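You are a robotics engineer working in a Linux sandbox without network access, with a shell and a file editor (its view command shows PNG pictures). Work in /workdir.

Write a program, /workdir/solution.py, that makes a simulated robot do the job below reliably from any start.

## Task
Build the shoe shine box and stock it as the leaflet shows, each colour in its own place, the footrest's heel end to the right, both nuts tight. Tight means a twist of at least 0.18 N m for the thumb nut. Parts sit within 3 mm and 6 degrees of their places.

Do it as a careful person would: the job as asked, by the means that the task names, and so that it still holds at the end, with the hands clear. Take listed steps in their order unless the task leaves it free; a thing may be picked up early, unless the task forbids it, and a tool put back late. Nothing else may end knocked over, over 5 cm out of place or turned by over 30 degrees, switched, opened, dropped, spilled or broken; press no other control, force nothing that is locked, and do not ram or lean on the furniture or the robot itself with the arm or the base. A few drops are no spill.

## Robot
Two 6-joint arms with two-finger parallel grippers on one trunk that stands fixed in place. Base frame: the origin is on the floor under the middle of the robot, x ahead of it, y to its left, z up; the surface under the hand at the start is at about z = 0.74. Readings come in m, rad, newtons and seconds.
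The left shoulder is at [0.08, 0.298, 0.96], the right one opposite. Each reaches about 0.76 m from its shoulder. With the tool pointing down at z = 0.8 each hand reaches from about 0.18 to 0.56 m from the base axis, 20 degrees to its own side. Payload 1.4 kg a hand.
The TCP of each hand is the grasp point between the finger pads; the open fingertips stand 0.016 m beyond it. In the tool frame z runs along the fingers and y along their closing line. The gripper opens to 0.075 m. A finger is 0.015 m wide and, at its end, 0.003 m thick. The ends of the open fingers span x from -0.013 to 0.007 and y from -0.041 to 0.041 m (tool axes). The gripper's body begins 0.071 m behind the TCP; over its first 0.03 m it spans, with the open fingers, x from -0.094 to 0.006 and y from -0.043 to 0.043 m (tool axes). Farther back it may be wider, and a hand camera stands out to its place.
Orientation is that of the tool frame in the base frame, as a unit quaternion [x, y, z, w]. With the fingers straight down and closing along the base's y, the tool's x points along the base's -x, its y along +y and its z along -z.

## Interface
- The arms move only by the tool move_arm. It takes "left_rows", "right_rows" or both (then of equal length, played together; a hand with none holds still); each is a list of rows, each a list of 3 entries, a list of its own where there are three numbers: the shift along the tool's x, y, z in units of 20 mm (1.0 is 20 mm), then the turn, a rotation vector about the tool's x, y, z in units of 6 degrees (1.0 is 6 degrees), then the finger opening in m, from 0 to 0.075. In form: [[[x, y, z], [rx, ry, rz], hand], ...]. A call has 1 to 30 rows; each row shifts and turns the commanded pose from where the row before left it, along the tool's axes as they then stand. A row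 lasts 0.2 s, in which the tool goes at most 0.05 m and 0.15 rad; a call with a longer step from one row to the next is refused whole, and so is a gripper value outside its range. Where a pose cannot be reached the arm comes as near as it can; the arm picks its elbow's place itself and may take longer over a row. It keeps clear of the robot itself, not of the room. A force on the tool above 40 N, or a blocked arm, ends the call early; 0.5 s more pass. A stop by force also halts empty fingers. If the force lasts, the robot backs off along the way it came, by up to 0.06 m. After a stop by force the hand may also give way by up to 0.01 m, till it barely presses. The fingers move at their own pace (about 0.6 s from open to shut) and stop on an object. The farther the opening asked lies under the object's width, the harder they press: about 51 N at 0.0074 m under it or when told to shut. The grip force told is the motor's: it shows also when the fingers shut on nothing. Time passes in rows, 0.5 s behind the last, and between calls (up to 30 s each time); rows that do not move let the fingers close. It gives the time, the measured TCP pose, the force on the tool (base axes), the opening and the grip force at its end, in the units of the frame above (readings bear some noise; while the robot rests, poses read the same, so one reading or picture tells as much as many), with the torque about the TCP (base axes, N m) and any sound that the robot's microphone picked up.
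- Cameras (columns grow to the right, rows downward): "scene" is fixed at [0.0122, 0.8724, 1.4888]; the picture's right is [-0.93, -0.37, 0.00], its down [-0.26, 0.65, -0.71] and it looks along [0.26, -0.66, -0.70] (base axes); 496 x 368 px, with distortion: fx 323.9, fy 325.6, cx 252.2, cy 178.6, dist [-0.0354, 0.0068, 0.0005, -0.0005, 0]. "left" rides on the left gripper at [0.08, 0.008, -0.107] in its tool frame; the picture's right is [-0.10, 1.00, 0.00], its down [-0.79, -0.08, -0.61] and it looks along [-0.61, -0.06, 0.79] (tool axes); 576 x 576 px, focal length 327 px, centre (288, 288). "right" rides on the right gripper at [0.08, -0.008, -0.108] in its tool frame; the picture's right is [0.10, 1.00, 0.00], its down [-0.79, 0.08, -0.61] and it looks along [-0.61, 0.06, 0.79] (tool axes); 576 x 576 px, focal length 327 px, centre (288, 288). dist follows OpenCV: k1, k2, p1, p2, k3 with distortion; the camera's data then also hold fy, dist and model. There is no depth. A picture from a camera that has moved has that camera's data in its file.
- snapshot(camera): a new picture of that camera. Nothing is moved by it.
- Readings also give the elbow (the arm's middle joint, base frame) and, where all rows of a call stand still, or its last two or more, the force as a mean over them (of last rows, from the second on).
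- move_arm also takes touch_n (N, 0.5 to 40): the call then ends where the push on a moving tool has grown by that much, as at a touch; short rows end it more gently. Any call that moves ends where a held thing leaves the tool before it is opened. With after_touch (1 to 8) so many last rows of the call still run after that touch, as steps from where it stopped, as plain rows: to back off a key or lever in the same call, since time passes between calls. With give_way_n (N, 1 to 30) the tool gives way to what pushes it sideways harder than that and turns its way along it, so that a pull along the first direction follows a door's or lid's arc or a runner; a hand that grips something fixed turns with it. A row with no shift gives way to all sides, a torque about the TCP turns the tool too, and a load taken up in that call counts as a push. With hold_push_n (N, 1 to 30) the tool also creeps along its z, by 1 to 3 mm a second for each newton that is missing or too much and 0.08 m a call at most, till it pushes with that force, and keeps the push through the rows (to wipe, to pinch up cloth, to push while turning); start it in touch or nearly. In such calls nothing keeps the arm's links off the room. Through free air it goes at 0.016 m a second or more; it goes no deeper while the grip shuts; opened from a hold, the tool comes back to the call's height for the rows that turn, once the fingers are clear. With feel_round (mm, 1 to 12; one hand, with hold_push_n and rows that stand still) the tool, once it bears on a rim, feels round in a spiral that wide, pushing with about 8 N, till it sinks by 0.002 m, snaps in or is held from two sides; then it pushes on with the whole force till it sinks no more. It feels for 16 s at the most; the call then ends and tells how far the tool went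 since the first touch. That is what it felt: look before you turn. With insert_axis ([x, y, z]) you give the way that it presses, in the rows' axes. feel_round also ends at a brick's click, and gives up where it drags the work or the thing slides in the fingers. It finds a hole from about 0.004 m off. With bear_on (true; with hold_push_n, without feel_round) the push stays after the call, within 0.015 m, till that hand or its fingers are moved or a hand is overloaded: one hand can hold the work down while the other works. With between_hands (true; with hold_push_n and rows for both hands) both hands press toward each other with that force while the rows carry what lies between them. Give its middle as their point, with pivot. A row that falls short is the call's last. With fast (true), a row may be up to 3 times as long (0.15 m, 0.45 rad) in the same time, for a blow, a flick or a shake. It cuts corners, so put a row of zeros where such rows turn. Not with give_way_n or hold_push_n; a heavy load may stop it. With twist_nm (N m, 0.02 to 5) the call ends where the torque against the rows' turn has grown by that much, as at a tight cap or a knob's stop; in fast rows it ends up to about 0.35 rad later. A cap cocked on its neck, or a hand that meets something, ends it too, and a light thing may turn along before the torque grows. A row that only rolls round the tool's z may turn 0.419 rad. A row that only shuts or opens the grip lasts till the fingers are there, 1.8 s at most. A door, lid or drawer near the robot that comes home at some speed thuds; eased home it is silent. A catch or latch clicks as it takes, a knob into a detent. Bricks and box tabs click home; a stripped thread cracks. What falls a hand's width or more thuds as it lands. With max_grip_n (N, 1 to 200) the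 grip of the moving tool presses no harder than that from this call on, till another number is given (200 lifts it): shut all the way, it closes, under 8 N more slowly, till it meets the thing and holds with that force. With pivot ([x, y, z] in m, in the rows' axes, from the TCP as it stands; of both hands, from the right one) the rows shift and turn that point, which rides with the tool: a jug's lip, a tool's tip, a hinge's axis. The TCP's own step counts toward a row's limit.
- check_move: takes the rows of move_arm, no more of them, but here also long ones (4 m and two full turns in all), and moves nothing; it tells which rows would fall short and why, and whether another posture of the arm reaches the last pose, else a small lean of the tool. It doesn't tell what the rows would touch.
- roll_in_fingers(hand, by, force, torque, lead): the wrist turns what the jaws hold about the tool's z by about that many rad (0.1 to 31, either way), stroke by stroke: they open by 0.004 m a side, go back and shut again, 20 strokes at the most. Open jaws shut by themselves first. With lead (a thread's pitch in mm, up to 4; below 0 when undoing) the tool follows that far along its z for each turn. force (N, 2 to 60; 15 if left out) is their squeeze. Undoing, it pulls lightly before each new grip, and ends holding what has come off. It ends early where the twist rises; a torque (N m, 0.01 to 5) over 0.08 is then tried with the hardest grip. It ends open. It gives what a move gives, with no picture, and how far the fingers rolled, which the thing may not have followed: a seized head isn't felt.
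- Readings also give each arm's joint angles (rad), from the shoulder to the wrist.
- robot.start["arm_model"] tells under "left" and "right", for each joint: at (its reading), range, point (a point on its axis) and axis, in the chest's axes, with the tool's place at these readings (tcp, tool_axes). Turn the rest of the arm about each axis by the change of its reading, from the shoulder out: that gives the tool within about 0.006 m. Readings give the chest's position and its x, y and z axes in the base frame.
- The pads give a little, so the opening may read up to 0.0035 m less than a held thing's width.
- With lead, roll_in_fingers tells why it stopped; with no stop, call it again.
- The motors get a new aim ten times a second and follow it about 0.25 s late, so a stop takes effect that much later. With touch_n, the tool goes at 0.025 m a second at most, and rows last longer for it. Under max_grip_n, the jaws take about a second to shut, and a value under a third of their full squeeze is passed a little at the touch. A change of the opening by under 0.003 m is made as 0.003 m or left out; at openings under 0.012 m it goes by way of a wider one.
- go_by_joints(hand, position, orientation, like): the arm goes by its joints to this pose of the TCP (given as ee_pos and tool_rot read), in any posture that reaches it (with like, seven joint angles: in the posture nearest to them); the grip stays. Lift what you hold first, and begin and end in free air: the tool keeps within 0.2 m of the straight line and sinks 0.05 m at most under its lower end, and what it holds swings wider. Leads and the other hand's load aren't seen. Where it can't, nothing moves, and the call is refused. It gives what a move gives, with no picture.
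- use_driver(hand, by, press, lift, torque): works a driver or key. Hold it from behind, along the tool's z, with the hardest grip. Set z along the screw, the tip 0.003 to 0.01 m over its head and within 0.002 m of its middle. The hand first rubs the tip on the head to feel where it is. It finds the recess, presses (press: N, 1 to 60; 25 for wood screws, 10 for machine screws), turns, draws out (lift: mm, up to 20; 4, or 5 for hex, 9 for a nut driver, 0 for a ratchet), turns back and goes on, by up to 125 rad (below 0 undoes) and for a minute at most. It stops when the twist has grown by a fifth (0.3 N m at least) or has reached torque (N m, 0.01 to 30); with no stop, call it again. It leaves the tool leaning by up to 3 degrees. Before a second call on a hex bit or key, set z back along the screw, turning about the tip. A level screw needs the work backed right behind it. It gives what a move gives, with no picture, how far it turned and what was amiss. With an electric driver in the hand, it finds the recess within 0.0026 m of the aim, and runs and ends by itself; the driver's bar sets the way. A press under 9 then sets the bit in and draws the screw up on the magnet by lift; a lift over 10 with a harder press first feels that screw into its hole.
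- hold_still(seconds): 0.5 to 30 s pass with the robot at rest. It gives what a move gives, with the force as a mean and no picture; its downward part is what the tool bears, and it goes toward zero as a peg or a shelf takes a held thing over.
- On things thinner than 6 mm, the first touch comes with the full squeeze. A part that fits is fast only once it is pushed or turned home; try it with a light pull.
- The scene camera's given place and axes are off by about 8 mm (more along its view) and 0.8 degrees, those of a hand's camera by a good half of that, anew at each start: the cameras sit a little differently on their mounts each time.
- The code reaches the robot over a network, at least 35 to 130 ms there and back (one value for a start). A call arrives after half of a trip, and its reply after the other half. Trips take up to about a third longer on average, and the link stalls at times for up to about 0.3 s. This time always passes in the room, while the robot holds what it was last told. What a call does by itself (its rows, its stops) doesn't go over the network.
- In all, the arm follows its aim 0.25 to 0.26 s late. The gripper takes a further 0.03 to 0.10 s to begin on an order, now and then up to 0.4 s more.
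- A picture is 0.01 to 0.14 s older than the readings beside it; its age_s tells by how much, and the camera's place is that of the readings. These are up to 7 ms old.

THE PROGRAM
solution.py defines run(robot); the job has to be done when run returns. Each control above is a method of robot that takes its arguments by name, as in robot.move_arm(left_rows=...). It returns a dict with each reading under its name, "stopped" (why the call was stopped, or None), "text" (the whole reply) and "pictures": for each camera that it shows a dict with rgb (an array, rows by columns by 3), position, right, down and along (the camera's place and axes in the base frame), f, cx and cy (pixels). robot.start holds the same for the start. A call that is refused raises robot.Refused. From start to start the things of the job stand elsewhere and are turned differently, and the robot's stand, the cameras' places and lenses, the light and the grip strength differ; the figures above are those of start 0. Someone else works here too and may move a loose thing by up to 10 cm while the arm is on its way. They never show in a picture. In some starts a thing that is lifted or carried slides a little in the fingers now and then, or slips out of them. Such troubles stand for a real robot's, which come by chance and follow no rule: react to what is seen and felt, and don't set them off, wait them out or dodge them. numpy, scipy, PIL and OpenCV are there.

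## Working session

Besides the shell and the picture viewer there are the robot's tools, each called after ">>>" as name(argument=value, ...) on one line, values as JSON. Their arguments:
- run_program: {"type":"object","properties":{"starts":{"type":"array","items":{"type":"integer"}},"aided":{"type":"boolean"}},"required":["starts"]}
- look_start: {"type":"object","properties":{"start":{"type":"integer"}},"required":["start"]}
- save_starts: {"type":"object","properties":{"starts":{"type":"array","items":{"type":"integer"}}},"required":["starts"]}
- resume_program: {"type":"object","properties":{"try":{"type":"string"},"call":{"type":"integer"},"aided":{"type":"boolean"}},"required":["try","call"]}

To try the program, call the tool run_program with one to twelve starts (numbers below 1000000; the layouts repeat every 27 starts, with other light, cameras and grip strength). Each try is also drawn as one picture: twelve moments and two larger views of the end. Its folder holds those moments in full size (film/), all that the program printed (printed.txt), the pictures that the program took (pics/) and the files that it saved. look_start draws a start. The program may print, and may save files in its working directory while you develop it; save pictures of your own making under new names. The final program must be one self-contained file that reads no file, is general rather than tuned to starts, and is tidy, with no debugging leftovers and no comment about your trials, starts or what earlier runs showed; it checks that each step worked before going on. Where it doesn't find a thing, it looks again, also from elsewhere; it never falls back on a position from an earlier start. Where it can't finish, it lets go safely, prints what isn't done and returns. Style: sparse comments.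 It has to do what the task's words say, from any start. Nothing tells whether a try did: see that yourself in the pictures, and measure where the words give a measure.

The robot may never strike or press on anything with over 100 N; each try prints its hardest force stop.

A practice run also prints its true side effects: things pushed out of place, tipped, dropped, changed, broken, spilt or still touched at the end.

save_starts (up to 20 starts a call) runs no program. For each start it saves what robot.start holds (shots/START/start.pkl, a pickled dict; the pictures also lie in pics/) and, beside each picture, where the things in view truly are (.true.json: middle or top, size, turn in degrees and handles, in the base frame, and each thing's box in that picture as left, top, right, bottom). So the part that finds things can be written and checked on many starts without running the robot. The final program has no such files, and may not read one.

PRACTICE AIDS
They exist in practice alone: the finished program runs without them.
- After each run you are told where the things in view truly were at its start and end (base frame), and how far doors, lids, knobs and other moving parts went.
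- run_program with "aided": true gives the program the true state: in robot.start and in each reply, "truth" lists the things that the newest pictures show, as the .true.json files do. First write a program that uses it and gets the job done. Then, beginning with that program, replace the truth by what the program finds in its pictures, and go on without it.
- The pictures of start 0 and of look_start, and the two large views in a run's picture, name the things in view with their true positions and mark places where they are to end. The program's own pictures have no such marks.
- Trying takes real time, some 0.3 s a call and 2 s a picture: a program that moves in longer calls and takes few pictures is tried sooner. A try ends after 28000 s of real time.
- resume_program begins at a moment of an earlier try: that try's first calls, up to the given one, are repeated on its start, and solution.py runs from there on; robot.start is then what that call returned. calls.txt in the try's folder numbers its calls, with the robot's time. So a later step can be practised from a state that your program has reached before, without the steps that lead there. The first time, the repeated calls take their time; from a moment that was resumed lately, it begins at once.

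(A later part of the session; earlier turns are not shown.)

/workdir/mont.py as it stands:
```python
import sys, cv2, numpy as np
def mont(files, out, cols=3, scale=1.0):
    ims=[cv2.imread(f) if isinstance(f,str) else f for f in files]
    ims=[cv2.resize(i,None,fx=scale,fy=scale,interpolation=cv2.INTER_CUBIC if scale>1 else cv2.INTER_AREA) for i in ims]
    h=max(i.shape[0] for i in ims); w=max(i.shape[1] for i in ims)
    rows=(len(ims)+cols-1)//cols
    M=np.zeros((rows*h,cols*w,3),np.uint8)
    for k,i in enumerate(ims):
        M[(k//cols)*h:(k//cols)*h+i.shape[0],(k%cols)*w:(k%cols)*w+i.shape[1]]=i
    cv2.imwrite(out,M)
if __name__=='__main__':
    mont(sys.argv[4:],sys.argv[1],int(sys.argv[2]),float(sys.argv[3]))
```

```bash
cd /workdir && cat src/i_job.py src/z_run.py dev/head.py dev/full.py
```

```text
# ---------------------------------------------------------------- the job

# The leaflet's steps as (part, x, y, z, yaw, height of the rim that it passes), in the box's frame; in mm and degrees.
STEPS = ([('long divider', 0, 30, 9, 0, 40)] + [('short divider', x, 30, 9, 90, 40) for x in (44.5, -44.5)]
         + [(f'{colour} brush', x, -0.25, 9, 0, 40) for colour, x in (('black', -89.05), ('brown', 0), ('natural', 89.05))]
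         + [(name, x, 60.25, 9, 0, 40) for name, x in (('blue carton', -89.05), ('flask', 0), ('green carton', 89.05))]
         + [(f'{colour} jar', x, -63.1, 22, 0, 40) for colour, x in (('black', -75.1), ('brown', -25), ('oxblood', 25), ('neutral', 75.1))]
         + [('black dauber', -119.15, -63.1, 12, 0, 40), ('natural dauber', 119.15, -63.1, 12, 0, 40)]
         + [('upright', x, 0, 11, 0, 40) for x in (153.2, -153.2)] + [('footrest', 0, 0, 122, 0, 148.8)]
         + [('nut', x, 0, 141, 0, 148.8) for x in (-153.3, 153.3)])
STOCKED = 15
BOARD, PITCH, NUT_GAP = 0.134, 0.001, 0.038


def landings(part, depth):
    """How a part may come to rest over its seat: in it, or if it is a divider, with either end left on the rim."""
    lean = depth / 2 / part.shape.hi[0]
    return np.array([np.eye(4)] + [frame(depth / 2 * EZ, turn(EY * lean * k)) for k in (1, -1) if part.kind in DIVIDERS])


class Job(Handler):
    def error(self, part, goal):
        """Where the part is, as a nudge from its goal; both are in the box's frame."""
        pose = inv(self.box.pose) @ part.pose
        d = offset(pose, goal)
        if part.folds == ROUND:
            d[3:] = cross(EZ, pose[:3, 2]) if pose[2, 2] > 0 else EX
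        return d

    def sits(self, part, seat, play=0.0023):
        across, tilt = (play, 4) if part.kind in LOOSE else (0.005, 5)
        up = 0.01 if part.kind == 'nut' else 0.0026 if part.kind in DIVIDERS else 0.005
        errors = [np.abs(self.error(part, goal)) for goal in seat @ part.twins[:2]]
        return any(norm(d[:2]) < across and d[2] < up and d[3:].max() < tilt * DEG for d in errors)

    def wriggle(self, arm, tool):
        """Circle wider and wider round the pose, bearing lightly on the rim."""
        ring = [shifted(tool, (0.0015 + 0.00016 * a) * turn(EZ * a)[:, 0]) for a in np.linspace(0, 8 * math.pi, 49)]
        self.slide(arm, *ring, tool, pace=0.0044, learn=False)

    def feel_in(self, arm):
        arm.anchor()
        rows = [[[0, 0, 0], [0, 0, 0], arm.opening]] * 3
        self.call('move_arm', **{arm.name + '_rows': rows}, hold_push_n=5, feel_round=3, insert_axis=(-arm.pose[2, :3]).tolist())
        arm.anchor()

    def mates(self, part, goal):
        """The fitted parts on which this one is to sit; they have some play."""
        kinds = {'footrest': ['upright'], 'nut': ['footrest', 'upright']}.get(part.kind, [])
        mates = [p for kind in kinds for p in self.parts if p.kind == kind and p.seat is not None and p.seat[0, 3] * goal[0, 3] >= 0]
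        for mate in mates:
            self.put(mate, self.box.pose @ mate.seat, spread(0.2, 0.3, 0.55, 0.6) if mate.kind == 'upright' else spread(1.3, 0.3, 0.2, 0.5), self.box)
        return mates

    def alight(self, part, goal, height, tolerance, beyond):
        """Inch the wrist till the part is in line, then lower it past the height by the shoulder alone."""
        arm, scale = part.holder, np.array([1, 1, 0 if part.folds == ROUND else 0.7 * part.shape.hi[:2].max()])
        lift, low, before = 0.005, 0.0015, np.zeros(3)
        for left in range(10, -1, -1):
            d, J = self.error(part, goal), np.kron(np.eye(2), self.box.pose[:3, :3].T) @ arm.rates(part.pose[:3, 3])
            above, fall = d[2] - height, J[:, 1] / J[2, 1]
            miss, A = (d - fall * above)[[0, 1, 5]] * scale, (J - np.outer(fall, J[2]))[[0, 1, 5], 3:] * scale[:, None]
            step = -np.linalg.solve(A.T @ A + 1e-4 * np.eye(3), A.T @ miss)
            step *= np.abs(step) * np.linalg.norm(A, axis=0) > tolerance * (1.5 - 0.07 * left)
            log('  inch', miss * 1e3, above * 1e3, step * 1e3)
            stuck = norm(before) > 0.0015 and norm(miss - before) < 0.3 * norm(before)
            low, before = min(above + 0.002, 0.006) if stuck else low, np.zeros(3)
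            if left and (norm(miss) > (0.005 if left == 10 else 0.009) or not low < above < low + 0.0085):
                lift = np.clip(lift + 0.5 * (low + 0.0035 - above), 0.003, 0.014)
                self.slide(arm, self.box.pose @ raised(goal, height + lift) @ inv(part.local), learn=False)
            elif left and step.any():
                before = miss
                self.go(arm, [arm.angles + np.r_[0, 0, 0, np.clip(step, -0.015, 0.015)]], 0.02, learn=False)
            else:
                break
        self.go(arm, [arm.angles - np.eye(6)[1] * max(above + beyond, 0) / J[2, 1]], 0.004, learn=False)

    def put_in(self, part, seat, depth):
        """Lower the held part by depth into its seat in the box, and let go."""
        arm, loose, goal = part.holder, part.kind in LOOSE, seat

        def error():
            return self.error(part, goal)

        def on_rim():
            return depth - 0.003 < error()[2] < depth + 0.005

        def tool(height):
            return self.box.pose @ raised(goal, height) @ inv(part.local)

        def hover():
            return self.lifted(arm, arm.solve(tool(depth + 0.005))[0], 0.024)

        self.travel(arm, hover())
        for attempt in range(5):
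            mates = self.mates(part, seat)
            if self.observe(arm, mates) is False:
                self.seek_box()
                raise Trouble('the box had moved')
            if arm.solve(np.array([tool(0), tool(depth)]))[1].min() < 0.01:
                raise Trouble(f'the {part.name} cannot be put in as it is held')
            self.slide(arm, tool(depth + 0.005))
            self.observe(arm, mates)
            if attempt or part.kind in DIVIDERS:
                log('own', error() * 1e3)
                self.look_across(part, mates)
            if part.kind == 'nut':
                goal = frame(apply(mates[-1].local, STUD) - depth * EZ, seat[:3, :3])
            log('low', error() * 1e3, *[apply(m.local, STUD) * 1e3 for m in mates if m.kind == 'upright'])
            self.alight(part, goal, depth, 0.0012 if loose else 0.00035, 0.007)
            log('tried', error() * 1e3, arm.force)
            if not loose and (on_rim() or part.kind in DIVIDERS + ('footrest',)):
                self.wriggle(arm, tool(depth - 0.007))
                log('wriggled', error() * 1e3, arm.force)
            if on_rim() and part.kind in ('jar', 'dauber', 'upright', 'footrest'):
                self.feel_in(arm)
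                log('felt', error() * 1e3, arm.force)
            if loose and error()[2] < depth - 0.003:
                self.slide(arm, tool(0.005), pace=0.008, learn=False)
                self.observe(arm)
                if error()[2] < 0.01:
                    self.alight(part, goal, 0, 0.0007, 0.003)
            for sink in (0.004, 0.025):
                if 0.002 + 0.1 * sink < error()[2] < depth - 0.003:
                    self.slide(arm, tool(-sink), pace=0.008, learn=False)
                    log('down', error() * 1e3, arm.force)
            arm.anchor()
            self.loosen(self.box, spread(0.4, 0, 0, 0.15))
            self.loosen_in_hand(part, 1 if part.kind in DIVIDERS else 0.4)
            self.observe(arm, mates, strained=True)
            log('seen', error() * 1e3)
            if error()[2] < (0.004 if loose else max(0.004, 0.4 * depth)) and norm(error()[:2]) < 0.004:
                return self.release(part, self.box, self.box.pose @ goal @ landings(part, depth))
            if part.kind == 'nut' and abs(error()[2] - depth) < 0.004:
                self.touch(part, mates[-1], STUD)
                log('touched', error() * 1e3)
            self.slide(arm, raised(arm.pose, max(0.008, depth + 0.005 - error()[2])), arm.tool_at(hover()), pace=0.012, learn=False)
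        raise Trouble(f'the {part.name} does not go in')

    def take(self, part, end, stops, direct):
        """Plan the next leg, with smaller margins if need be, and have the part in hand for it; None if it had to be pushed first."""
        for self.daring in (False, True):
            push = self.plan_push(part)
            leg = push or self.plan(part, end, stops, direct)
            self.daring = False
            if push:
                log('PUSH', part.name, push[0].name, push[1][0, :3, 3] * 1e3, push[0].solve(push[1][0])[0] / DEG, offset(push[2][-1], push[2][0]) * 1e3)
                return self.push(part, *push)
            if leg.arm:
                log('PLAN', part.name, leg.merit, leg.arm.name, leg.grasp[:3, 3] * 1e3, leg.width * 1e3, math.acos(-leg.grasp[2, 2]) / DEG, leg.skew, leg.spot is not None and leg.spot[:3, 3] * 1e3, leg.taker is not None)
                if not part.holder:
                    self.pick(part, leg)
                return leg
            log('PLAN none')
        if not part.holder:
            self.lose(part)
        raise Trouble(f'the {part.name} cannot be reached')

    def set_aside(self, part):
        """Bring the part one leg nearer to a roomy spot; tells whether it is there."""
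        if part.local is None:
            self.seek(part)
        spots = self.roomy_spots(part)
        leg = self.take(part, spots[0], spots, False)
        if not leg:
            return False
        if leg.taker:
            return self.hand_over(part, leg)
        self.put_down(part, leg.spot @ leg.twin)
        return part.local is not None

    def advance(self, part, seat, depth, direct):
        """Bring the part one leg nearer to its seat; tells whether it is there."""
        if part.local is None:
            self.seek(part)
        if not part.holder:
            if self.sits(part, seat):
                self.put(part, part.pose, part.doubt(0.7, 0.7, 0.7, 0.7), self.box)
                part.seat = seat
                return True
            if norm(offset(self.box.pose, self.berth) * (1, 1, 0, 0, 0, 0.2)) > 0.03:
                return self.persist('moving the box', lambda _: self.move_box())
            if blocker := self.blocker(part, self.box.pose @ seat):
                return self.persist(f'setting the {blocker.name} aside', lambda _: self.set_aside(blocker))
        x, stops = seat[0, 3], []
        if part.kind == 'upright' and x > 0 and part.parent is not self.box:
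            stops = [flat(-x, 0, seat[2, 3])]
        if part.kind == 'nut' and part.pose[2, 3] < TABLE + 0.1:
            stops = [flat(u, 0, BOARD + 0.0078) for u in (0, -0.05)]
        leg = self.take(part, self.box.pose @ seat, [self.box.pose @ stop for stop in stops], direct or not part.holder)
        if not leg:
            return False
        if leg.taker:
            self.hand_over(part, leg)
        elif leg.spot is None:
            self.put_in(part, seat @ leg.twin, depth)
            log('RESULT', part.name, part.local is not None and self.error(part, seat @ leg.twin) * 1e3)
        elif part.kind == 'upright' and leg.spot[2, 3] > TRAY + 0.003:
            self.put_in(part, stops[0] @ leg.twin, depth)
        else:
            self.put_down(part, leg.spot @ leg.twin)

    def persist(self, what, action, most=16):
        """Repeat an action till it tells that it is done, getting over troubles on the way."""
        troubles = 0
        for _ in range(most):
            try:
                if action(troubles):
                    return
            except (Trouble, ValueError, self.robot.Refused):
                log('TROUBLE', what, excuse())
                troubles += 1
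                self.regain()
        raise Lost(f'{what} failed again and again')

    def open_steps(self, count=len(STEPS)):
        steps = [(name, flat(x * MM, y * MM, z * MM, yaw * DEG), (rim - z) * MM) for name, x, y, z, yaw, rim in STEPS[:count]]
        return [step for step in steps if not any(np.array_equal(p.seat, step[1]) and (p.kind != 'nut' or p.tight) for p in self.parts)]

    def install(self, name, seat, depth):
        end = apply(self.box.pose, seat[:3, 3])
        part = min((p for p in self.parts if p.name == name and p.seat is None), key=lambda p: 9 if p.local is None else norm(p.pose[:3, 3] - end))
        self.persist(f'fitting the {name}', lambda troubles: self.advance(part, seat, depth, troubles % 3 < 2) and (name != 'nut' or self.tighten(part)))
        save(f's{CALLS[0]}', self)

    def stroke(self, nut):
        """The arm that turns the nut farthest in one go, and the poses of its tool on the way."""
        best, middle = (0, None, None), np.r_[nut.pose[:2, 3], TABLE + BOARD + 0.012]
        bodies = self.solids(nut)
        for arm, lean in itertools.product(self.arms, range(7)):
            base = frame(middle, turn(unit(cross(middle - arm.stand[:3, 3], EZ)) * lean * DEG))
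            tools = np.array([base @ tool_down(0, 0, PAD, -yaw) for yaw in range(0, 720, 10)])
            angles, room = arm.solve(tools)
            fine = (np.minimum(room, arm.solve(raised(tools, 0.009))[1]) > 0.025) & (np.diff(angles[:, 5], prepend=-9) > 0)
            fine &= self.clearance(arm, angles, bodies, 0.026) > 0.0005
            free = self.clearance(arm, angles, bodies, NUT_GAP) > 0.001
            for k in np.flatnonzero(fine[:36] & free[:36]):
                n = np.cumprod(fine[k:k + 19]).sum()
                best = max(best, (n + 3 * free[k + n - 1] + room[k:k + n].min() - 0.3 * lean ** 2, arm, tools[k:k + n]), key=lambda b: b[0])
        if best[0] < 5:
            raise Trouble('the nut cannot be reached')
        return best[1:]

    def nut_height(self, arm, nut):
        """Look at the nut on its stud; tells how far it is above the footrest."""
        view, mates = self.picture(arm), self.mates(nut, nut.seat)
        if self.track(view, self.box, 0.45, spread(2, 0, 0, 1)) is False:
            self.seek_box()
            raise Trouble('the box had moved')
        self.track(view, mates[0])
        hole = mates[0].pose @ flat(nut.seat[0, 3], 0, 0.012)
        self.put(nut, raised(hole, 0.003), spread(0.7, 4, 0.6, 0), self.box)
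        if self.track(view, nut, 0.45) is False:
            self.lose(nut)
            raise Trouble('the nut is not on its stud')
        log('nut at', offset(nut.pose, hole) * 1e3)
        return nut.pose[2, 3] - hole[2, 3]

    def snug(self, arm, nut):
        """Turn on in small steps with a firm grip; tells whether the nut got tight."""
        arm.grip(0, max_grip_n=200)
        axis, start, lead, twists = frame(nut.pose[:3, 3]), arm.pose, arm.q + arm.trim(arm.q) - arm.angles, [0]
        for k in range(1, 14):
            angles, room = arm.solve(axis @ flat(0, 0, 0, -0.045 * k) @ inv(axis) @ start)
            if room < 0.01 or arm.send([angles + lead] * 3):
                break
            twists.append(arm.twist)
            log('snug', offset(arm.pose, start) * 1e3, (arm.aim - arm.q) * 1e3, arm.twist * 1e3, arm.force)
            if twists[-1] > 0.37 and sum(twists[-2:]) > 0.68:
                return True
        return False

    def tighten(self, nut):
        arm, tools = self.stroke(nut)
        log('stroke', arm.name, len(tools), math.acos(-tools[0][2, 2]) / DEG)
        self.park(self.other(arm))
        before = nut.pose[:3, 3]
        self.travel(arm, self.lifted(arm, arm.solve(tools[0])[0], 0.035), NUT_GAP)
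        height = self.nut_height(arm, nut)
        tools = frame((nut.pose[:3, 3] - before) * (1, 1, 0)) @ tools
        self.slide(arm, raised(tools[0], 0.018), tools[0], pace=0.012)
        for k in range(500 // len(tools)):
            arm.grip(0, max_grip_n=20)
            if abs(arm.gap - 0.026) > 0.004:
                raise Trouble('the nut was missed')
            stopped = arm.glide(arm.line(*raised(tools[1:], -0.003)), 0.044, learn=False, twist_nm=0.15)
            reached = min(range(len(tools)), key=lambda i: abs(offset(arm.pose, tools[i])[5]))
            height -= PITCH * reached / 36
            log('turned', k, reached, height * 1e3, arm.gap * 1e3, offset(arm.pose, tools[reached]) * 1e3, arm.twist * 1e3)
            if stopped and height > 0.003 and self.nut_height(arm, nut) > 0.004:
                # It binds above the footrest: ease it back rather than force the thread.
                arm.glide(arm.line(*tools[reached::-1]), 0.03, learn=False)
            elif stopped and self.snug(arm, nut):
                arm.anchor()
                arm.grip(NUT_GAP)
                self.rise(arm, 0.035)
                log('TIGHT')
                nut.tight = self.nut_height(arm, nut) < 0.004
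                return nut.tight
            elif stopped:
                arm.anchor()
            arm.grip(NUT_GAP)
            reached = min(range(len(tools)), key=lambda i: abs(offset(arm.pose, tools[i])[5]))
            self.slide(arm, *raised(tools[reached:0:-1], 0.009), tools[0], pace=0.044)
        raise Trouble('the nut does not get tight')

    def inspect(self):
        """Look the stock over, and mark what no longer sits in its place."""
        views, seated = [], [p for p in self.parts if p.seat is not None and p.kind in STOCK]
        for arm in self.arms:
            self.overlook(arm, patch(self.box.pose, *sorted((0.03 * arm.side, -0.14 * arm.side)), -0.08, 0.08, 0.04), views, 2, 0.22)
        if not self.track(views[-1], self.box, 0.45):
            return self.seek_box()
        for part in seated:
            self.loosen(part, part.doubt(1.5, 0.5, 0.5, 2))
        self.revisit(views, [self.box] + seated)
        for part in seated:
            match = Match(self.best_views(part, part.pose, views, 3), part.shape, part.pose, part.doubt(0.5, 0.5, 0.5, 0.5), self.screens(part))
            log('INSPECT', part.name, f'{match.quality:.2f} n {match.count:.0f}', min((self.error(part, part.seat @ t) for t in part.twins), key=norm) * 1e3)
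            if match.quality < 0.35 and match.count > 30:
                self.lose(part)
            elif not self.sits(part, part.seat, 0.0026):
                part.seat = None
        return True

    def complete(self, count):
        """Do what is open of the first steps; tells whether a look afterwards finds them all done."""
        while steps := self.open_steps(count):
            self.install(*steps[0])
        return self.inspect() and not self.open_steps(count)

    def work(self):
        self.persist('looking round', lambda _: self.survey())
        self.persist('moving the box', lambda _: self.move_box())
        save('box', self)
        self.persist('stocking the box', lambda _: self.complete(STOCKED), 5)
        self.persist('fitting the footrest', lambda _: self.complete(len(STEPS)), 5)

    def let_go(self, arm):
        """Lower what the hand holds till it touches something, and open the fingers."""
        path, gap = arm.line(raised(arm.pose, TABLE - arm.pose[2, 3])), arm.gap
        free = np.cumprod(self.clearance(arm, path, self.obstacles(arm)) > 0).sum()
        arm.glide(path[:free + 1], 0.012)
        arm.grip(gap + PICK_GAP)
        self.lose(arm.held)
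        arm.glide(arm.line(arm.tool_at(self.lifted(arm, arm.angles, 0.06))), 0.015)

    def wind_up(self):
        """Put down what is still held, and take both hands clear."""
        for part in [arm.held for arm in self.arms if arm.held]:
            with suppress(Lost):
                self.persist('putting down', lambda _: not part.holder or self.set_aside(part), 4)
        for arm in self.arms:
            if arm.held:
                self.let_go(arm)
            with suppress(Lost):
                self.persist('drawing back', lambda _: self.park(arm) or True, 4)


def run(robot):
    job = Job(robot)
    try:
        job.work()
    except Lost as reason:
        print(f'Stopped: {reason}.')
    job.wind_up()
    left = [name for name, _, _ in job.open_steps()]
    print('Not done: ' + ', '.join(left) + '.' if left else 'The box is built and stocked, and both nuts are tight.')


import pickle, time, os, sys, json
np.set_printoptions(precision=1, suppress=True, linewidth=200)
LOG = open('log.txt', 'w'); T0 = time.time(); CALLS = [0, 0.0]
def log(*a):
    print(f'[{CALLS[0]}]', *[(f'{x:.1f}' if isinstance(x, float) else (np.round(x, 1) if isinstance(x, np.ndarray) else x)) for x in a], file=LOG, flush=True)
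class Spy:
    def __init__(s, robot): s.r = robot; s.start = robot.start; s.Refused = robot.Refused; s.truth = robot.start.get('truth'); s.last = None
    def __getattr__(s, name):
        f = getattr(s.r, name)
        def g(**k):
            CALLS[0] += 1
            out = f(**k)
            if out.get('truth'): s.truth = out['truth']
            if name != 'snapshot':
                s.last = out
                extra = [l for l in out['text'].split('\n') if l and not re.match(r'(clock|left_|right_|chest|truth|\w+ joints allow)', l)]
                if extra: log('  said', name, ' | '.join(extra)[:330])
            return out
        return g
class Pk(pickle.Pickler):
    def persistent_id(s, o):
        if isinstance(o, Spy): return 'robot'
        if isinstance(o, type) and globals().get(o.__name__) is o and o.__module__ == Spy.__module__: return o.__name__
def save(name, obj):
    with open(name + '.pk', 'wb') as f: Pk(f).dump((CALLS[0], obj))
    log('saved', name, f'{time.time() - T0:.0f}s cpu {time.process_time():.0f}s')
def restore(path, robot):
    u = pickle.Unpickler(open(path, 'rb'))
    class U(pickle.Unpickler):
        def persistent_load(s, k): return robot if k == 'robot' else globals()[k]
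    CALLS[0], obj = U(open(path, 'rb')).load()
    return obj
def _lean(s):
    return {k: v for k, v in s.__dict__.items() if k not in ('light', 'edge_distance', 'cells', 'open_air')}
def _fat(s, d):
    s.__dict__.update(d); s.light = cv2.GaussianBlur(LINEAR[s.rgb], (0, 0), 0.7)
View.__getstate__, View.__setstate__ = _lean, _fat
import re, traceback
def excuse():
    e = sys.exc_info()[1]
    return str(e) if isinstance(e, Trouble) else traceback.format_exc()
STATES = open('states.pk', 'wb')
_picture = World.picture
def _pictured(s, arm, *a, **k):
    v = _picture(s, arm, *a, **k)
    all_ = s.arms + s.things
    pickle.dump((CALLS[0], arm.name, [(x.q, x.slack, x.errors.copy(), x.gap, x.opening) for x in s.arms],
                 [(t.name, t.colour, t.local, None if t.parent is None else all_.index(t.parent), getattr(t, 'seat', None)) for t in s.things], s.belief.P), STATES); STATES.flush()
    return v
World.picture = _pictured
import threading
def watchdog(seconds):
    t = threading.Timer(seconds, lambda: (log('WATCHDOG'), os._exit(1))); t.daemon = True; t.start()
_run = run
def run(robot):
    watchdog(9000)
    _run(Spy(robot)); print(CALLS[0], 'calls', f'{time.time() - T0:.0f}s')
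```

```bash
cd /workdir && cp -r src tmp/src_v6 && cat dev/refits.py dev/off.py && cat lg.sh vp.py par.sh && ls runs | tail -14
```

```text
exec(open('/workdir/dev/off.py').read())
import re,copy
VERBOSE=False
for run in sys.argv[1:]:
    d=glob.glob(f'/workdir/runs/{run}*')[0]
    f=open(d+'/states.pk','rb'); S=[]
    with suppress(EOFError):
        while 1: S.append(pickle.load(f)[:4])
    for l in open(d+'/log.txt'):
        if not (m:=re.match(r'\[(\d+)\] REFIT ([a-z ]+) q',l)): continue
        c=int(m[1]); job,v=at(run,c); i=[s[0] for s in S].index(c)
        held=[p for p in job.parts if p.holder]
        if not held or held[0].holder is not v.arm: continue
        p=held[0]; k=job.things.index(p); ref=None
        for j in range(i-1,-1,-1):
            if S[j][3][k][3]!=job.arms.index(v.arm): break
            if S[j][1]==v.arm.name: ref=S[j][0]; break
        stay=job.match(v,p)[1]; T0=stay.pose
        tr=World.track; World.track=lambda *a,**k:True; job.follow(v,p); World.track=tr; T1=p.pose
        tiny=spread(.25,.25,.2,.2); q=lambda v,T:Match([v],p.shape,T,tiny,job.screens(p))
        best=q(v,T1); s=f'{run[9:]} {c} {p.name:14} {stay.quality:.2f}/{stay.count:.0f} -> {best.quality:.2f}/{best.count:.0f} d {norm(apply(T1,p.shape.middle)-apply(T0,p.shape.middle))*1e3:.0f}mm {norm(offset(T1,T0)[3:])/DEG:.0f}deg tint {job.tint(p,T0,[v]):.2f} {job.tint(p,T1,[v]):.2f}'
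        if ref:
            r=View(v.arm,pic(run,ref),v.far_arm); a,b=q(r,T0).quality,q(r,T1).quality
            s+=f' ref {ref} {a:.2f} {b:.2f} D {best.quality-stay.quality+a-b:.2f}'
        print(s)
import sys,pickle,glob,time,os
sys.path.insert(0,'/workdir')
for _f in sorted(glob.glob('/workdir/src/[a-y]_*.py')): exec(compile(open(_f).read(),_f,'exec'))
np.set_printoptions(precision=2,suppress=True,linewidth=200)
from mont import mont
def load(f): return pickle.load(open(f,'rb'))
def paint(view,bodies,scale=1,box=None,others=(),gamma=1):
    im=view.rgb[:,:,::-1]
    if gamma!=1: im=(255*(im/255.)**gamma).astype(np.uint8)
    im=cv2.resize(im,None,fx=scale,fy=scale,interpolation=cv2.INTER_CUBIC)
    for sh,T in bodies:
        o=Outline(view,sh,T,list(others)+[(s,P,.25*MM) for s,P in bodies if P is not T])
        if o.count:
            for p in o.uv: cv2.circle(im,tuple(((p+.5)*scale*16-8).astype(int).tolist()),8 if scale<2 else 12,(0,255,0),-1,cv2.LINE_AA,4)
    if box: x0,y0,x1,y1=box;im=im[::-1,::-1][int(y0*scale):int(y1*scale),int(x0*scale):int(x1*scale)][::-1,::-1]
    return np.ascontiguousarray(im[::-1,::-1])
VERBOSE=True
def log(*a):
    if VERBOSE: print(*[(f'{x:.1f}' if isinstance(x,float) else (np.round(x,1) if isinstance(x,np.ndarray) else x)) for x in a])
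class Fake:
    def __init__(s,start): s.start=start;s.next=None
    def snapshot(s,camera): return s.next
class _U(pickle.Unpickler):
    def persistent_load(s,k): return None if k=='robot' else globals()[k]
def _fat(s,d): s.__dict__.update(d);s.light=cv2.GaussianBlur(LINEAR[s.rgb],(0,0),.7)
View.__setstate__=_fat
Shape.bores=[]
def restore(path): return _U(open(path,'rb')).load()[1]
def last(n,name): return sorted(glob.glob(f'/workdir/runs/*_start{n}/{name}'))[-1]
import json
def pic(run,call):
    d=sorted(glob.glob('/workdir/runs/'+run+'*'))[0];fs=sorted((f for f in glob.glob(d+'/pics/*.png') if 'scene' not in f),key=lambda f:int(f.split('/')[-1].split('_')[0]))
    calls=[int(l.split()[0]) for l in open(d+'/calls.txt') if 'snapshot' in l]
    f=fs[len(fs)-len(calls)+calls.index(call)]
    j=json.load(open(f[:-4]+'.json')); j['rgb']=cv2.imread(f)[:,:,::-1].copy(); j['name']=f.split('_')[-1][:-4]
    return j
def view_at(job,run,call):
    """Rebuilds the View of a snapshot call, setting the arm's joints from the camera's pose."""
    j=pic(run,call); arm=job.left if j['name']=='left' else job.right
    arm.q=solve_chain(inv(arm.foot)@camera_of(j)@inv(arm.mount))[0]
    job.robot=Fake(None); job.robot.next={'pictures':{arm.name:j}}
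    return job.picture(arm)
def snaps(run):
    d=sorted(glob.glob('/workdir/runs/'+run+'*'))[0]
    return [int(l.split()[0]) for l in open(d+'/calls.txt') if 'snapshot' in l]
import traceback
def excuse():
    e=sys.exc_info()[1]
    return str(e) if isinstance(e,Trouble) else traceback.format_exc()
def at(run,call):
    """The job as it stood at a snapshot, with that view."""
    d=sorted(glob.glob('/workdir/runs/'+run+'*'))[0]; job=restore(d+'/box.pk'); f=open(d+'/states.pk','rb')
    while True:
        c,name,arms,things,P=pickle.load(f)
        if c>=call: break
    job.belief.P=P; all_=job.arms+job.things
    for a,r in zip(job.arms,arms): a.q,a.slack,a.errors,a.gap,a.opening=r; a.held=None; a.aim=a.q
    for t,(n,col,loc,par,seat) in zip(job.things,things):
        t.name,t.colour,t.local,t.parent,t.seat=n,col,loc,None if par is None else all_[par],seat
        if par is not None and par<2: all_[par].held=t
        if isinstance(t,Part): g=Part(t.kind); t.usual,t.spare,t.shape,t.weight=g.usual,g.spare,g.shape,g.weight
    arm=job.left if name=='left' else job.right
    return job,View(arm,pic(run,c),[(s,T,-6*MM) for s,T in job.other(arm).bodies()])
#!/bin/sh
d=$(ls -d /workdir/runs/$1* | head -1); tail -${4:-6} $d/printed.txt; grep -E "$2" $d/log.txt | sed 's/  */ /g; s/\[ /[/g; s/the commanded pose is now the measured one//' | cut -c1-${3:-150}
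import sys,glob,cv2,re,numpy as np
from mont import mont
d=sorted(glob.glob('/workdir/runs/'+sys.argv[1]+'*'))[0];fs=sorted((f for f in glob.glob(d+'/pics/*.png') if 'scene' not in f),key=lambda f:int(f.split('/')[-1].split('_')[0]))
calls=[int(l.split()[0]) for l in open(d+'/calls.txt') if 'snapshot' in l]
fs=fs[len(fs)-len(calls):] if len(fs)>=len(calls) else fs; calls=calls[len(calls)-len(fs):]
ims=[]
for a in sys.argv[4:]:
    k=min((i for i,c in enumerate(calls) if c>=int(a)),default=len(calls)-1)
    im=np.ascontiguousarray(cv2.imread(fs[k])[:400][::-1,::-1]); cv2.putText(im,str(calls[k]),(5,390),0,0.8,(0,0,255),2); ims.append(im)
mont(ims,'/workdir/tmp/a.png',int(sys.argv[2]),float(sys.argv[3]))
#!/bin/bash
# par.sh script args... : splits the args over two processes
export OMP_NUM_THREADS=1 OPENBLAS_NUM_THREADS=1; s=$1; shift; n=$(( ($#+1)/2 ))
(timeout 560 python3 $s "${@:1:$n}" > /workdir/tmp/o1 2>&1 & timeout 560 python3 $s "${@:$((n+1))}" > /workdir/tmp/o2 2>&1; wait); cat /workdir/tmp/o1 /workdir/tmp/o2
027_start6
027_start8
028_start54
028_start59
028_start60
028_start62
028_start65
028_start67
028_start71
028_start73
028_start74
028_start75
028_start76
028_start78
```

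```bash
cd /workdir && for d in runs/028_*; do echo "== $d"; grep -h "REFIT" $d/log.txt | cut -c1-120; done | head -230
```

```text
== runs/028_start54
[62] REFIT long divider q 0.70 -> 0.88 [  1.2  -0.2   0.1  -6.6 -53.6   4.6]
[82] REFIT long divider q 0.79 -> 0.91 [   2.9   -2.7   -2.4  -26.9 -137.6   -2.3]
[92] REFIT short divider q 0.79 -> 0.92 [  10.9   -1.7   17.1  -46.4 -403.2  -18.7]
[94] REFIT short divider q 0.25 -> 0.85 [-11.5   1.8 -16.6  53.1 417.7  18. ]
[105] REFIT short divider q 0.82 -> 0.97 [   6.5    0.1    1.6  -40.2 -402.7   26.8]
[111] REFIT short divider q 0.31 -> 0.81 [ -3.7   0.1   1.5  39.9 337.  -18.3]
[127] REFIT short divider q 0.83 -> 0.99 [   6.1    0.2    1.7  -37.5 -395.    27.5]
[133] REFIT short divider q 0.37 -> 0.83 [ -3.5   0.    2.1  36.1 331.8 -24. ]
== runs/028_start59
[82] REFIT long divider q 0.66 -> 0.80 [  1.1  -0.4   0.3  -5.3 -66.6   3.9]
[151] REFIT black brush q 0.46 -> 0.69 [ -0.3   5.2   2.1 236.1  -4.9  -2.2]
[166] REFIT black brush q 0.60 -> 0.78 [-1.5  5.4 -4.4 17.4 44.2 15.5]
[172] REFIT black brush q 0.69 -> 0.89 [ -0.8  -3.9   3.2 -81.4  25.3   9.1]
[357] REFIT green carton q 0.67 -> 0.82 [ -0.3   0.9  -1.4 -15.7   4.7   1.4]
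[709] REFIT nut q 0.00 -> 0.65 [  7.7  -7.8 -12.8 -99.1 -98.9   0.5]
[723] REFIT nut q 0.42 -> 0.93 [ -4.5   4.4  13.1 120.4 120.2  -1.3]
[729] REFIT nut q 0.00 -> 0.62 [ -1.9   2.  -10.7  -6.5 -15.9   0.2]
[740] REFIT nut q 0.51 -> 0.94 [ 0.9 -0.8 11.5  7.4 19.8 -0.4]
[746] REFIT nut q 0.00 -> 0.72 [   2.7   -2.6   -5.6 -327.4 -329.5   -0.4]
[761] REFIT nut q 0.43 -> 0.93 [ -1.2   1.3   6.5 310.  308.2  -9. ]
[763] REFIT nut q 0.29 -> 0.96 [ 7.4 -8.4 -5.9 33.8 31.9 11. ]
== runs/028_start60
[62] REFIT long divider q 0.65 -> 0.77 [  0.9  -0.3   0.7   1.4 -56.9   6.3]
[90] REFIT short divider q 0.68 -> 0.94 [  -1.3   -4.5   -6.6 -211.8   21.1    3.7]
[140] REFIT short divider q 0.74 -> 0.88 [  0.2  -0.3 -10.9   6.7  17.8  -0.2]
[142] REFIT short divider q 0.27 -> 0.86 [  0.1   0.6  13.1  11.2 -34.2 -12.1]
[275] REFIT blue carton q 0.63 -> 0.77 [  0.1   1.   -2.4 -38.4  -3.8  -3.2]
[329] REFIT green carton q 0.65 -> 0.84 [-0.3  2.1  1.1 15.6  3.   5. ]
== runs/028_start62
[237] REFIT long divider q 0.77 -> 0.93 [-0.3 -3.8  6.5 58.  -1.7 -4.1]
[323] REFIT long divider q 0.73 -> 0.88 [-0.1  4.9  9.1 -0.   0.9  0. ]
== runs/028_start65
[63] REFIT long divider q 0.61 -> 0.74 [  1.2  -0.6  -0.5  -6.6 -52.8   9. ]
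[73] REFIT long divider q 0.70 -> 0.88 [-0.9  0.6  1.  -0.3 47.3 -6.9]
[78] REFIT long divider q 0.76 -> 0.90 [  1.2  -0.6   0.  -14.  -64.9   5.3]
[309] REFIT blue carton q 0.26 -> 0.52 [  -1.7  -21.7  -16.6 -369.3   18.5    3. ]
[322] REFIT blue carton q 0.23 -> 0.62 [  0.3  -1.9  -9.7 -70.1 -15.5  -0.4]
[324] REFIT blue carton q 0.16 -> 0.72 [ -0.9  -3.3  -7.4 -54.5   0.9   6.3]
[370] REFIT blue carton q 0.39 -> 0.54 [  0.2   0.3  -3.1 -18.   -5.5  -1.1]
== runs/028_start67
[87] REFIT long divider q 0.73 -> 0.87 [   2.4   -0.1    0.1   -6.5 -109.3   -0.4]
[125] REFIT short divider q 0.61 -> 0.84 [  14.6    2.6  -32.7   71.1 -493.4  -18.6]
[190] REFIT short divider q 0.60 -> 0.78 [-3.3 -0.1 -0.2 27.6 21.   1.8]
[194] REFIT short divider q 0.33 -> 0.76 [  7.7   0.1  -1.3 -38.4 -78.2  -4.5]
[218] REFIT short divider q 0.63 -> 0.80 [-3.3 -0.1  0.7 30.6 21.2  0.8]
[222] REFIT short divider q 0.27 -> 0.78 [  8.2  -0.5  -1.8 -43.9 -72.5   6.3]
[245] REFIT short divider q 0.62 -> 0.81 [  6.2   0.8 -11.1 -32.2 -46.6  -9.4]
[247] REFIT short divider q 0.49 -> 0.93 [ -0.5  -1.3  11.8 -30.3   6.6   1.8]
[260] REFIT short divider q 0.63 -> 0.96 [   4.8    1.8  -15.   -10.5 -126.8  -23.5]
[264] REFIT short divider q 0.69 -> 0.85 [ -3.7   0.5  -0.9  15.4 112.1  18.2]
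[266] REFIT short divider q 0.48 -> 0.82 [  2.5  -2.3  15.5 -35.1  -4.1   5.6]
[281] REFIT short divider q 0.55 -> 0.91 [  4.4   2.2 -14.5  17.  -86.2 -18. ]
[283] REFIT short divider q 0.68 -> 0.86 [-4.3  0.9 -3.3 15.3 82.7 12.5]
[287] REFIT short divider q 0.35 -> 0.84 [ -0.7  -2.1  18.3 -32.8  11.7  -3.8]
[297] REFIT short divider q 0.55 -> 0.97 [  3.3   1.6 -18.5 -21.1  11.2   4.3]
[375] REFIT brown brush q 0.33 -> 0.76 [ 0.   2.5 -7.3 53.6 -1.5  1.1]
[635] REFIT black dauber q 0.55 -> 0.75 [  5.6  -4.2 -17.1  17.9  22.    6.5]
[654] REFIT black dauber q 0.10 -> 0.68 [ -3.1   3.4  -2.5 -48.  -48.8   0.2]
[662] REFIT black dauber q 0.49 -> 0.80 [-1.4 -1.7  7.8 60.8 92.1 -0.9]
[668] REFIT black dauber q 0.22 -> 0.79 [ -4.3   1.7  12.6 -28.6  -4.2  -1.2]
[931] REFIT nut q 0.00 -> 0.74 [   9.    -0.   -13.7   -0.3 -289.1    0.7]
[945] REFIT nut q 0.21 -> 0.88 [ -4.9  -0.   16.4  -5.2 317.8  -2.6]
[971] REFIT nut q 0.00 -> 0.75 [  10.1    0.1  -14.3   -0.7 -316.7   -1. ]
[985] REFIT nut q 0.22 -> 0.87 [ -4.9  -0.2  17.7  -5.6 308.2   3. ]
[991] REFIT nut q 0.00 -> 0.70 [  10.5    0.1  -12.4    7.1 -321.2    0.2]
[1005] REFIT nut q 0.19 -> 0.85 [ -6.5   0.5  14.6   2.5 324.6 -11.8]
[1012] REFIT nut q 0.67 -> 0.88 [ -1.9  -0.    1.9   2.8 171.9  -2.5]
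[1031] REFIT nut q 0.00 -> 0.57 [   7.    -0.    -7.4    1.7 -489.5    8.1]
[1048] REFIT nut q 0.59 -> 0.82 [ -0.2  -0.2   4.5 -21.3  91.3  -6.3]
[1052] REFIT nut q 0.00 -> 0.86 [   4.3   -0.    10.5   -0.6 -281.4   -1.6]
[1066] REFIT nut q 0.59 -> 0.82 [ -4.5  -0.7  -8.3 -17.7 160.6  -8. ]
[1072] REFIT nut q 0.00 -> 0.90 [   4.5    0.     3.3    8.2 -156.3   -5.2]
== runs/028_start71
[83] REFIT long divider q 0.67 -> 0.86 [  1.6  -0.5   0.4  -2.8 -91.3  -0.3]
[119] REFIT short divider q 0.74 -> 0.94 [   6.6   -1.2  -10.7  -18.2 -190.1    9.1]
[123] REFIT short divider q 0.36 -> 0.81 [ -3.9   1.   12.7  29.9 174.   -4.8]
[227] REFIT blue carton q 0.41 -> 0.75 [   6.4    1.3   -7.9   -4.6 -119.3  -11.8]
[339] REFIT brown jar q 0.62 -> 0.81 [ 1.  -0.8 -5.2 -6.6 -7.3 -0.2]
[501] REFIT blue carton q 0.43 -> 0.76 [ -0.1  -1.2  -4.8 -62.5  -5.4  -1.6]
[531] REFIT blue carton q 0.70 -> 0.94 [   1.8  -10.9  -14.  -336.3  -42.9    4. ]
[552] REFIT blue carton q 0.31 -> 0.87 [  0.5   5.2  16.1 337.4  29.7  -3.7]
[561] REFIT blue carton q 0.69 -> 0.90 [-1.5  4.8 -1.4  7.3 -1.9 -1.5]
[573] REFIT blue carton q 0.70 -> 0.94 [   2.1  -20.2  -10.9 -338.   -39.6   -6.1]
[594] REFIT blue carton q 0.59 -> 0.82 [  0.2  16.9  15.9 325.7   2.7   3.3]
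[609] REFIT blue carton q 0.62 -> 0.84 [-0.1 -1.3 -3.8 -4.4 -0.3 -2.5]
[688] REFIT footrest q 0.47 -> 0.78 [-0.1  0.  -7.1  1.4  0.2  3.8]
[833] REFIT nut q 0.00 -> 0.63 [   4.7   -3.3  -14.6 -158.9 -207.9   -2.9]
[847] REFIT nut q 0.31 -> 0.97 [ -1.1   0.3  15.5 155.8 209.9   4.8]
[849] REFIT nut q 0.49 -> 0.98 [ 6.8 -5.7 -5.3 14.7 12.5  4.1]
[853] REFIT nut q 0.00 -> 0.65 [  1.6  -1.1   2.8 241.9 288.5  -0.3]
[866] REFIT nut q 0.53 -> 0.94 [  -0.5    0.1   -3.4 -239.4 -290.5    4.2]
[893] REFIT nut q 0.00 -> 0.51 [   3.2   -2.3  -13.9  -85.6 -115.4   -0.5]
[907] REFIT nut q 0.41 -> 0.97 [ -0.9   0.7  13.8  78.9 105.3  -1. ]
[926] REFIT nut q 0.00 -> 0.95 [  1.4  -1.   -0.3 -26.7 -37.4  -0. ]
[942] REFIT nut q 0.00 -> 0.96 [  1.   -0.7  -0.6 -21.7 -30.    0. ]
== runs/028_start73
[59] REFIT long divider q 0.65 -> 0.83 [ -3.5  -0.7 -12.  -19.9  72.   -3.3]
[61] REFIT long divider q 0.72 -> 0.86 [  0.1  -3.   -8.2 -46.3   2.2   3.2]
[65] REFIT long divider q 0.34 -> 0.69 [ -0.1  -1.5  15.  -31.6 -12.7   3.2]
[98] REFIT short divider q 0.70 -> 0.84 [  2.4   0.7  -3.8  28.8 -26.1  -7.8]
[119] REFIT short divider q 0.66 -> 0.85 [   7.7   -0.8   -2.   -29.6 -447.2   -6.3]
[138] REFIT short divider q 0.46 -> 0.92 [  2.3   2.4 -21.6  30.6 -37.2  -0.1]
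[157] REFIT short divider q 0.56 -> 0.92 [  2.5   3.2 -18.2  50.9 -48.2  -5.4]
[180] REFIT short divider q 0.76 -> 0.89 [  1.7   0.1  -3.2   4.9 199.4  -0.4]
[199] REFIT short divider q 0.60 -> 0.78 [  3.7   0.3   4.   12.8 344.9  -2.2]
[211] REFIT short divider q 0.68 -> 0.85 [ -2.1   2.2   0.8  51.9 405.1  -9.1]
[215] REFIT short divider q 0.60 -> 0.82 [ -3.2   0.3  -8.2  12.4 162.5  -1.1]
[226] REFIT short divider q 0.37 -> 0.61 [  0.1  -6.3 -36.9  17.3  67.6 -42.2]
[228] REFIT short divider q 0.47 -> 0.72 [-14.9  -0.9  -3.1 -36.  216.   -5.9]
[253] REFIT short divider q 0.29 -> 0.51 [  12.4   -7.9  -23.4 -163.3  -34.4  -74.5]
[259] REFIT short divider q 0.27 -> 0.60 [  1.3  22.4   3.9 222.8 -29.8  97.2]
[269] REFIT short divider q 0.21 -> 0.63 [ -2.6   6.7  22.2  95.8  10.4 -24. ]
== runs/028_start74
[192] REFIT brown brush q 0.65 -> 0.83 [-0.7  0.6 -0.  -6.   2.2  5. ]
[293] REFIT blue carton q 0.56 -> 0.79 [  0.3  -1.8  -2.6 -26.8  -4.4   0.6]
[331] REFIT flask q 0.49 -> 0.85 [  0.2  -1.7  -3.7 -31.4  -4.8  -1.1]
[362] REFIT green carton q 0.47 -> 0.84 [ -1.   -0.5  -6.  -45.5  62.7   2.3]
[384] REFIT green carton q 0.70 -> 0.86 [  1.6  -4.8  -0.6   4.7 -15.3  -0.2]
[767] REFIT nut q 0.00 -> 0.69 [  0.5  -0.3   4.7 208.9 293.9   0.8]
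[773] REFIT nut q 0.54 -> 0.95 [   0.2   -0.2   -4.6 -207.5 -288.9   -1.6]
== runs/028_start75
[148] REFIT black brush q 0.63 -> 0.79 [ -9.2   1.3  -1.4 -10.8 -16.1 -11.3]
[154] REFIT black brush q 0.49 -> 0.88 [  2.6   0.2  -2.8   8.2 -74.3   4.9]
[227] REFIT black brush q 0.67 -> 0.89 [-0.1 -0.3 -2.1  1.7  6.1 -4. ]
[387] REFIT green carton q 0.38 -> 0.81 [-0.2  1.7 -5.4 23.6  5.8 -5.1]
[502] REFIT black dauber q 0.34 -> 0.75 [  10.9   -4.6  -15.9 -121.9 -358.9   27.9]
[504] REFIT black dauber q 0.49 -> 0.76 [-11.2   3.4  12.  130.6 349.6  65.8]
[508] REFIT black dauber q 0.61 -> 0.87 [  3.7  -2.9   8.6 -17.5   3.9   1.6]
[554] REFIT black dauber q 0.42 -> 0.85 [ 12.7  -5.1 -18.9 -15.6 -58.3   6.8]
[573] REFIT black dauber q 0.33 -> 0.85 [ -4.    4.   13.1  15.4 -30.7   3.7]
[632] REFIT upright q 0.38 -> 0.79 [-0.3  2.3 -6.6 12.8  9.3  2.4]
[653] REFIT upright q 0.59 -> 0.79 [  0.3  10.    0.8 113.9  -4.2   1.2]
== runs/028_start76
[77] REFIT long divider q 0.71 -> 0.92 [  1.8  -0.6   0.2 -13.5 -96.7  -2.9]
[167] REFIT short divider q 0.71 -> 0.90 [ -2.7  -0.4 -20.6 -26.8  32.2   8.2]
== runs/028_start78
[64] REFIT long divider q 0.66 -> 0.79 [  0.7  -1.1   0.4  -1.6 -50.6   5.7]
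[88] REFIT short divider q 0.77 -> 0.95 [  13.9   -0.3   11.2  -33.3 -445.7   15.8]
[321] REFIT blue carton q 0.63 -> 0.84 [  -0.3    0.1   -4.  -106.5   -0.2    3.4]
```

```bash
cd /workdir && awk -F'[][]' '$2>=48 && $2<=112' runs/028_start78/log.txt | grep -v "glide\|said\|tray" | sed 's/  */ /g; s/\[ /[/g' | cut -c1-130
```

```text
[52] track left box q 0.91 n 250 s 0 [0.3 -0.2 0.1 0. 0.7 7.1]
[52] box off [0. 0. 0. 0. 0. 0.]
[52] saved box 203s cpu 22s
[52] PLAN long divider 2.1 left [0. 0. 23.] 5.0 0.0 (0, 0) False False
[54] track left long divider q 0.84 n 190 s 1 [0.1 -0.2 0.4 -12.4 5.9 -2.3]
[55] at grasp long divider [-0.7 0.1 -0.2 -0.2 1.3 -3.1]
[56] gripped 4.3 50.9 [-0.8 0. -0.2 -0.9 2.1 -3.1]
[58] track left long divider q 0.91 n 90 s 1 [0.4 -0.1 0.4 1.7 -2.5 2.2]
[58] in hand [-1.1 -0.2 -0.6 -1.1 -5.1 -2. ]
[60] track left box q 0.92 n 406 s 9 [0.4 2.4 -0.2 4.2 -1.6 4.6]
[60] track left long divider q 0.87 n 89 s 0 [-0. -0. -0.1 1.3 0.2 -0.7]
[62] track left box q 0.92 n 348 s 5 [0. 0. -0.2 0.2 0.2 4.3]
[62] track left long divider q 0.86 n 89 s 0 [-0. 0.1 0.1 1.2 0.4 -0.4]
[62] own [-0.3 -0. 37.1 3.3 0.9 -0.1]
[64] track right box q 0.90 n 622 s 14 [2.1 1.1 2.1 3.5 -3.4 -0.8]
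[64] REFIT long divider q 0.66 -> 0.79 [0.7 -1.1 0.4 -1.6 -50.6 5.7]
[64] track right long divider q 0.78 n 235 s 1 [0.2 0.4 -0. -0.6 -7.1 -1.9]
[65] low [0.5 0.9 37.6 61.1 -1.9 5.5]
[65] inch [-1.3 -1.3 0.5] 6.6 [-6.1 -1.7 5.5]
[66] inch [0.6 0.5 0. ] 5.0 [2.8 0. 0. ]
[67] inch [0.3 -0.7 0. ] 4.5 [-1.3 3.5 0. ]
[68] inch [0.5 -0.2 0. ] 4.5 [0. 2.8 0. ]
[69] inch [0.4 -0. 0. ] 4.6 [0. 0. 0.]
[70] tried [-0.1 -0.6 29.4 53.1 0.2 -1.7] [-2. 1.4 -0.2]
[71] wriggled [0.9 -0.6 20.2 2.3 1. 1. ] [0.7 -0.5 0.2]
[72] down [0.7 0.4 7.3 5.6 -1.4 2.4] [-1.3 -0.5 3.3]
[73] down [0.5 0.1 -2. 2.9 0.7 2.4] [-3.7 1.5 9. ]
[75] track left box q 0.89 n 240 s 1 [-0. -0.1 -0.6 1.3 0.2 2.1]
[75] track left long divider q 0.84 n 82 s 17 [-0.3 0.1 0.9 -21.3 35.4 -2.2]
[75] seen [-0.2 -0.4 0.8 -34.7 -18. 0.8]
[78] track left box q 0.92 n 317 s 2 [0.2 -0.2 -0.1 0.8 -1.4 0.8]
[78] track left long divider q 0.91 n 155 s 3 [-0.3 0.8 -0.2 28.3 -29.1 -2.5]
[80] track left box q 0.95 n 570 s 5 [-0.2 1. -0.2 0.5 1.7 -0.8]
[80] track left long divider q 0.81 n 220 s 16 [0.6 -0.4 0. -7.8 -35.3 1. ]
[80] RESULT long divider [-0.5 -0.4 0.2 30.6 -0.3 0.1]
[80] saved s80 289s cpu 26s
[80] PLAN short divider 1.9 left [-28. 0. 31.] 5.0 0.0 (0, 0) False False
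[82] track left short divider q 0.87 n 133 s 4 [0.9 -0.2 0. -33.5 -0. -4. ]
[83] at grasp short divider [-0.3 0.1 -0.4 -2.5 2.1 -0.9]
[84] gripped 4.3 51.2 [-0.4 0.4 -0.2 -2.3 0.9 -1.6]
[86] track left short divider q 0.84 n 60 s 2 [-1.2 -0.1 -0.1 -4.9 13.8 8.1]
[86] in hand [-0.1 -0. -0.4 2.2 10.4 -8.5]
[88] track left box q 0.95 n 446 s 6 [-0.7 -0.9 0. -1.4 1.9 -2.2]
[88] REFIT short divider q 0.77 -> 0.95 [13.9 -0.3 11.2 -33.3 -445.7 15.8]
[88] track left short divider q 0.92 n 51 s 0 [0.1 -0.1 -0.4 -3.3 2.4 -0.5]
[88] TROUBLE fitting the short divider the short divider cannot be put in as it is held
[90] PLAN short divider 2.3 left [-29.4 -0. 36. ] 4.3 24.9 (0, 0) [540. 140. 740.] False
[92] track left box q 0.86 n 110 s 2 [1.7 0.4 -0.4 0.7 1.1 -2.4]
[92] track left short divider q 0.87 n 51 s 1 [0. 0.3 -0.5 0.7 -1.4 -1.3]
[97] track left box q 0.86 n 124 s 2 [0.4 0.3 -0.4 0.8 0.1 0.7]
[97] track left short divider q 0.80 n 117 s 5 [0.4 -6.2 -4.5 -3.4 -13.6 -2.3]
[97] PLAN short divider 2.1 left [15. 0. 24.] 5.0 0.0 (0, 0) False False
[99] track left box q 0.88 n 191 s 16 [-1.8 0.1 0. 0.3 3.6 1.2]
[99] track left short divider q 0.70 n 108 s 7 [-1.5 -16.5 4.3 -20.5 -8.4 -3.2]
[100] at grasp short divider [-1.3 0.6 1.9 2.4 -1.1 -0.8]
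[101] gripped 0.0 36.6 [-1.5 -0.1 1.8 2.8 -1.2 -2.3]
[104] TROUBLE fitting the short divider the short divider was missed
[108] track left box q 0.96 n 194 s 7 [-0.8 0.3 0. 0.1 1.5 3.5]
[110] track left box q 0.91 n 673 s 9 [-0.7 -0.4 -0.6 0.7 1.6 2.7]
[112] track left box q 0.92 n 234 s 18 [-2.7 -1.1 -0.3 -2.1 4.6 -3. ]
```

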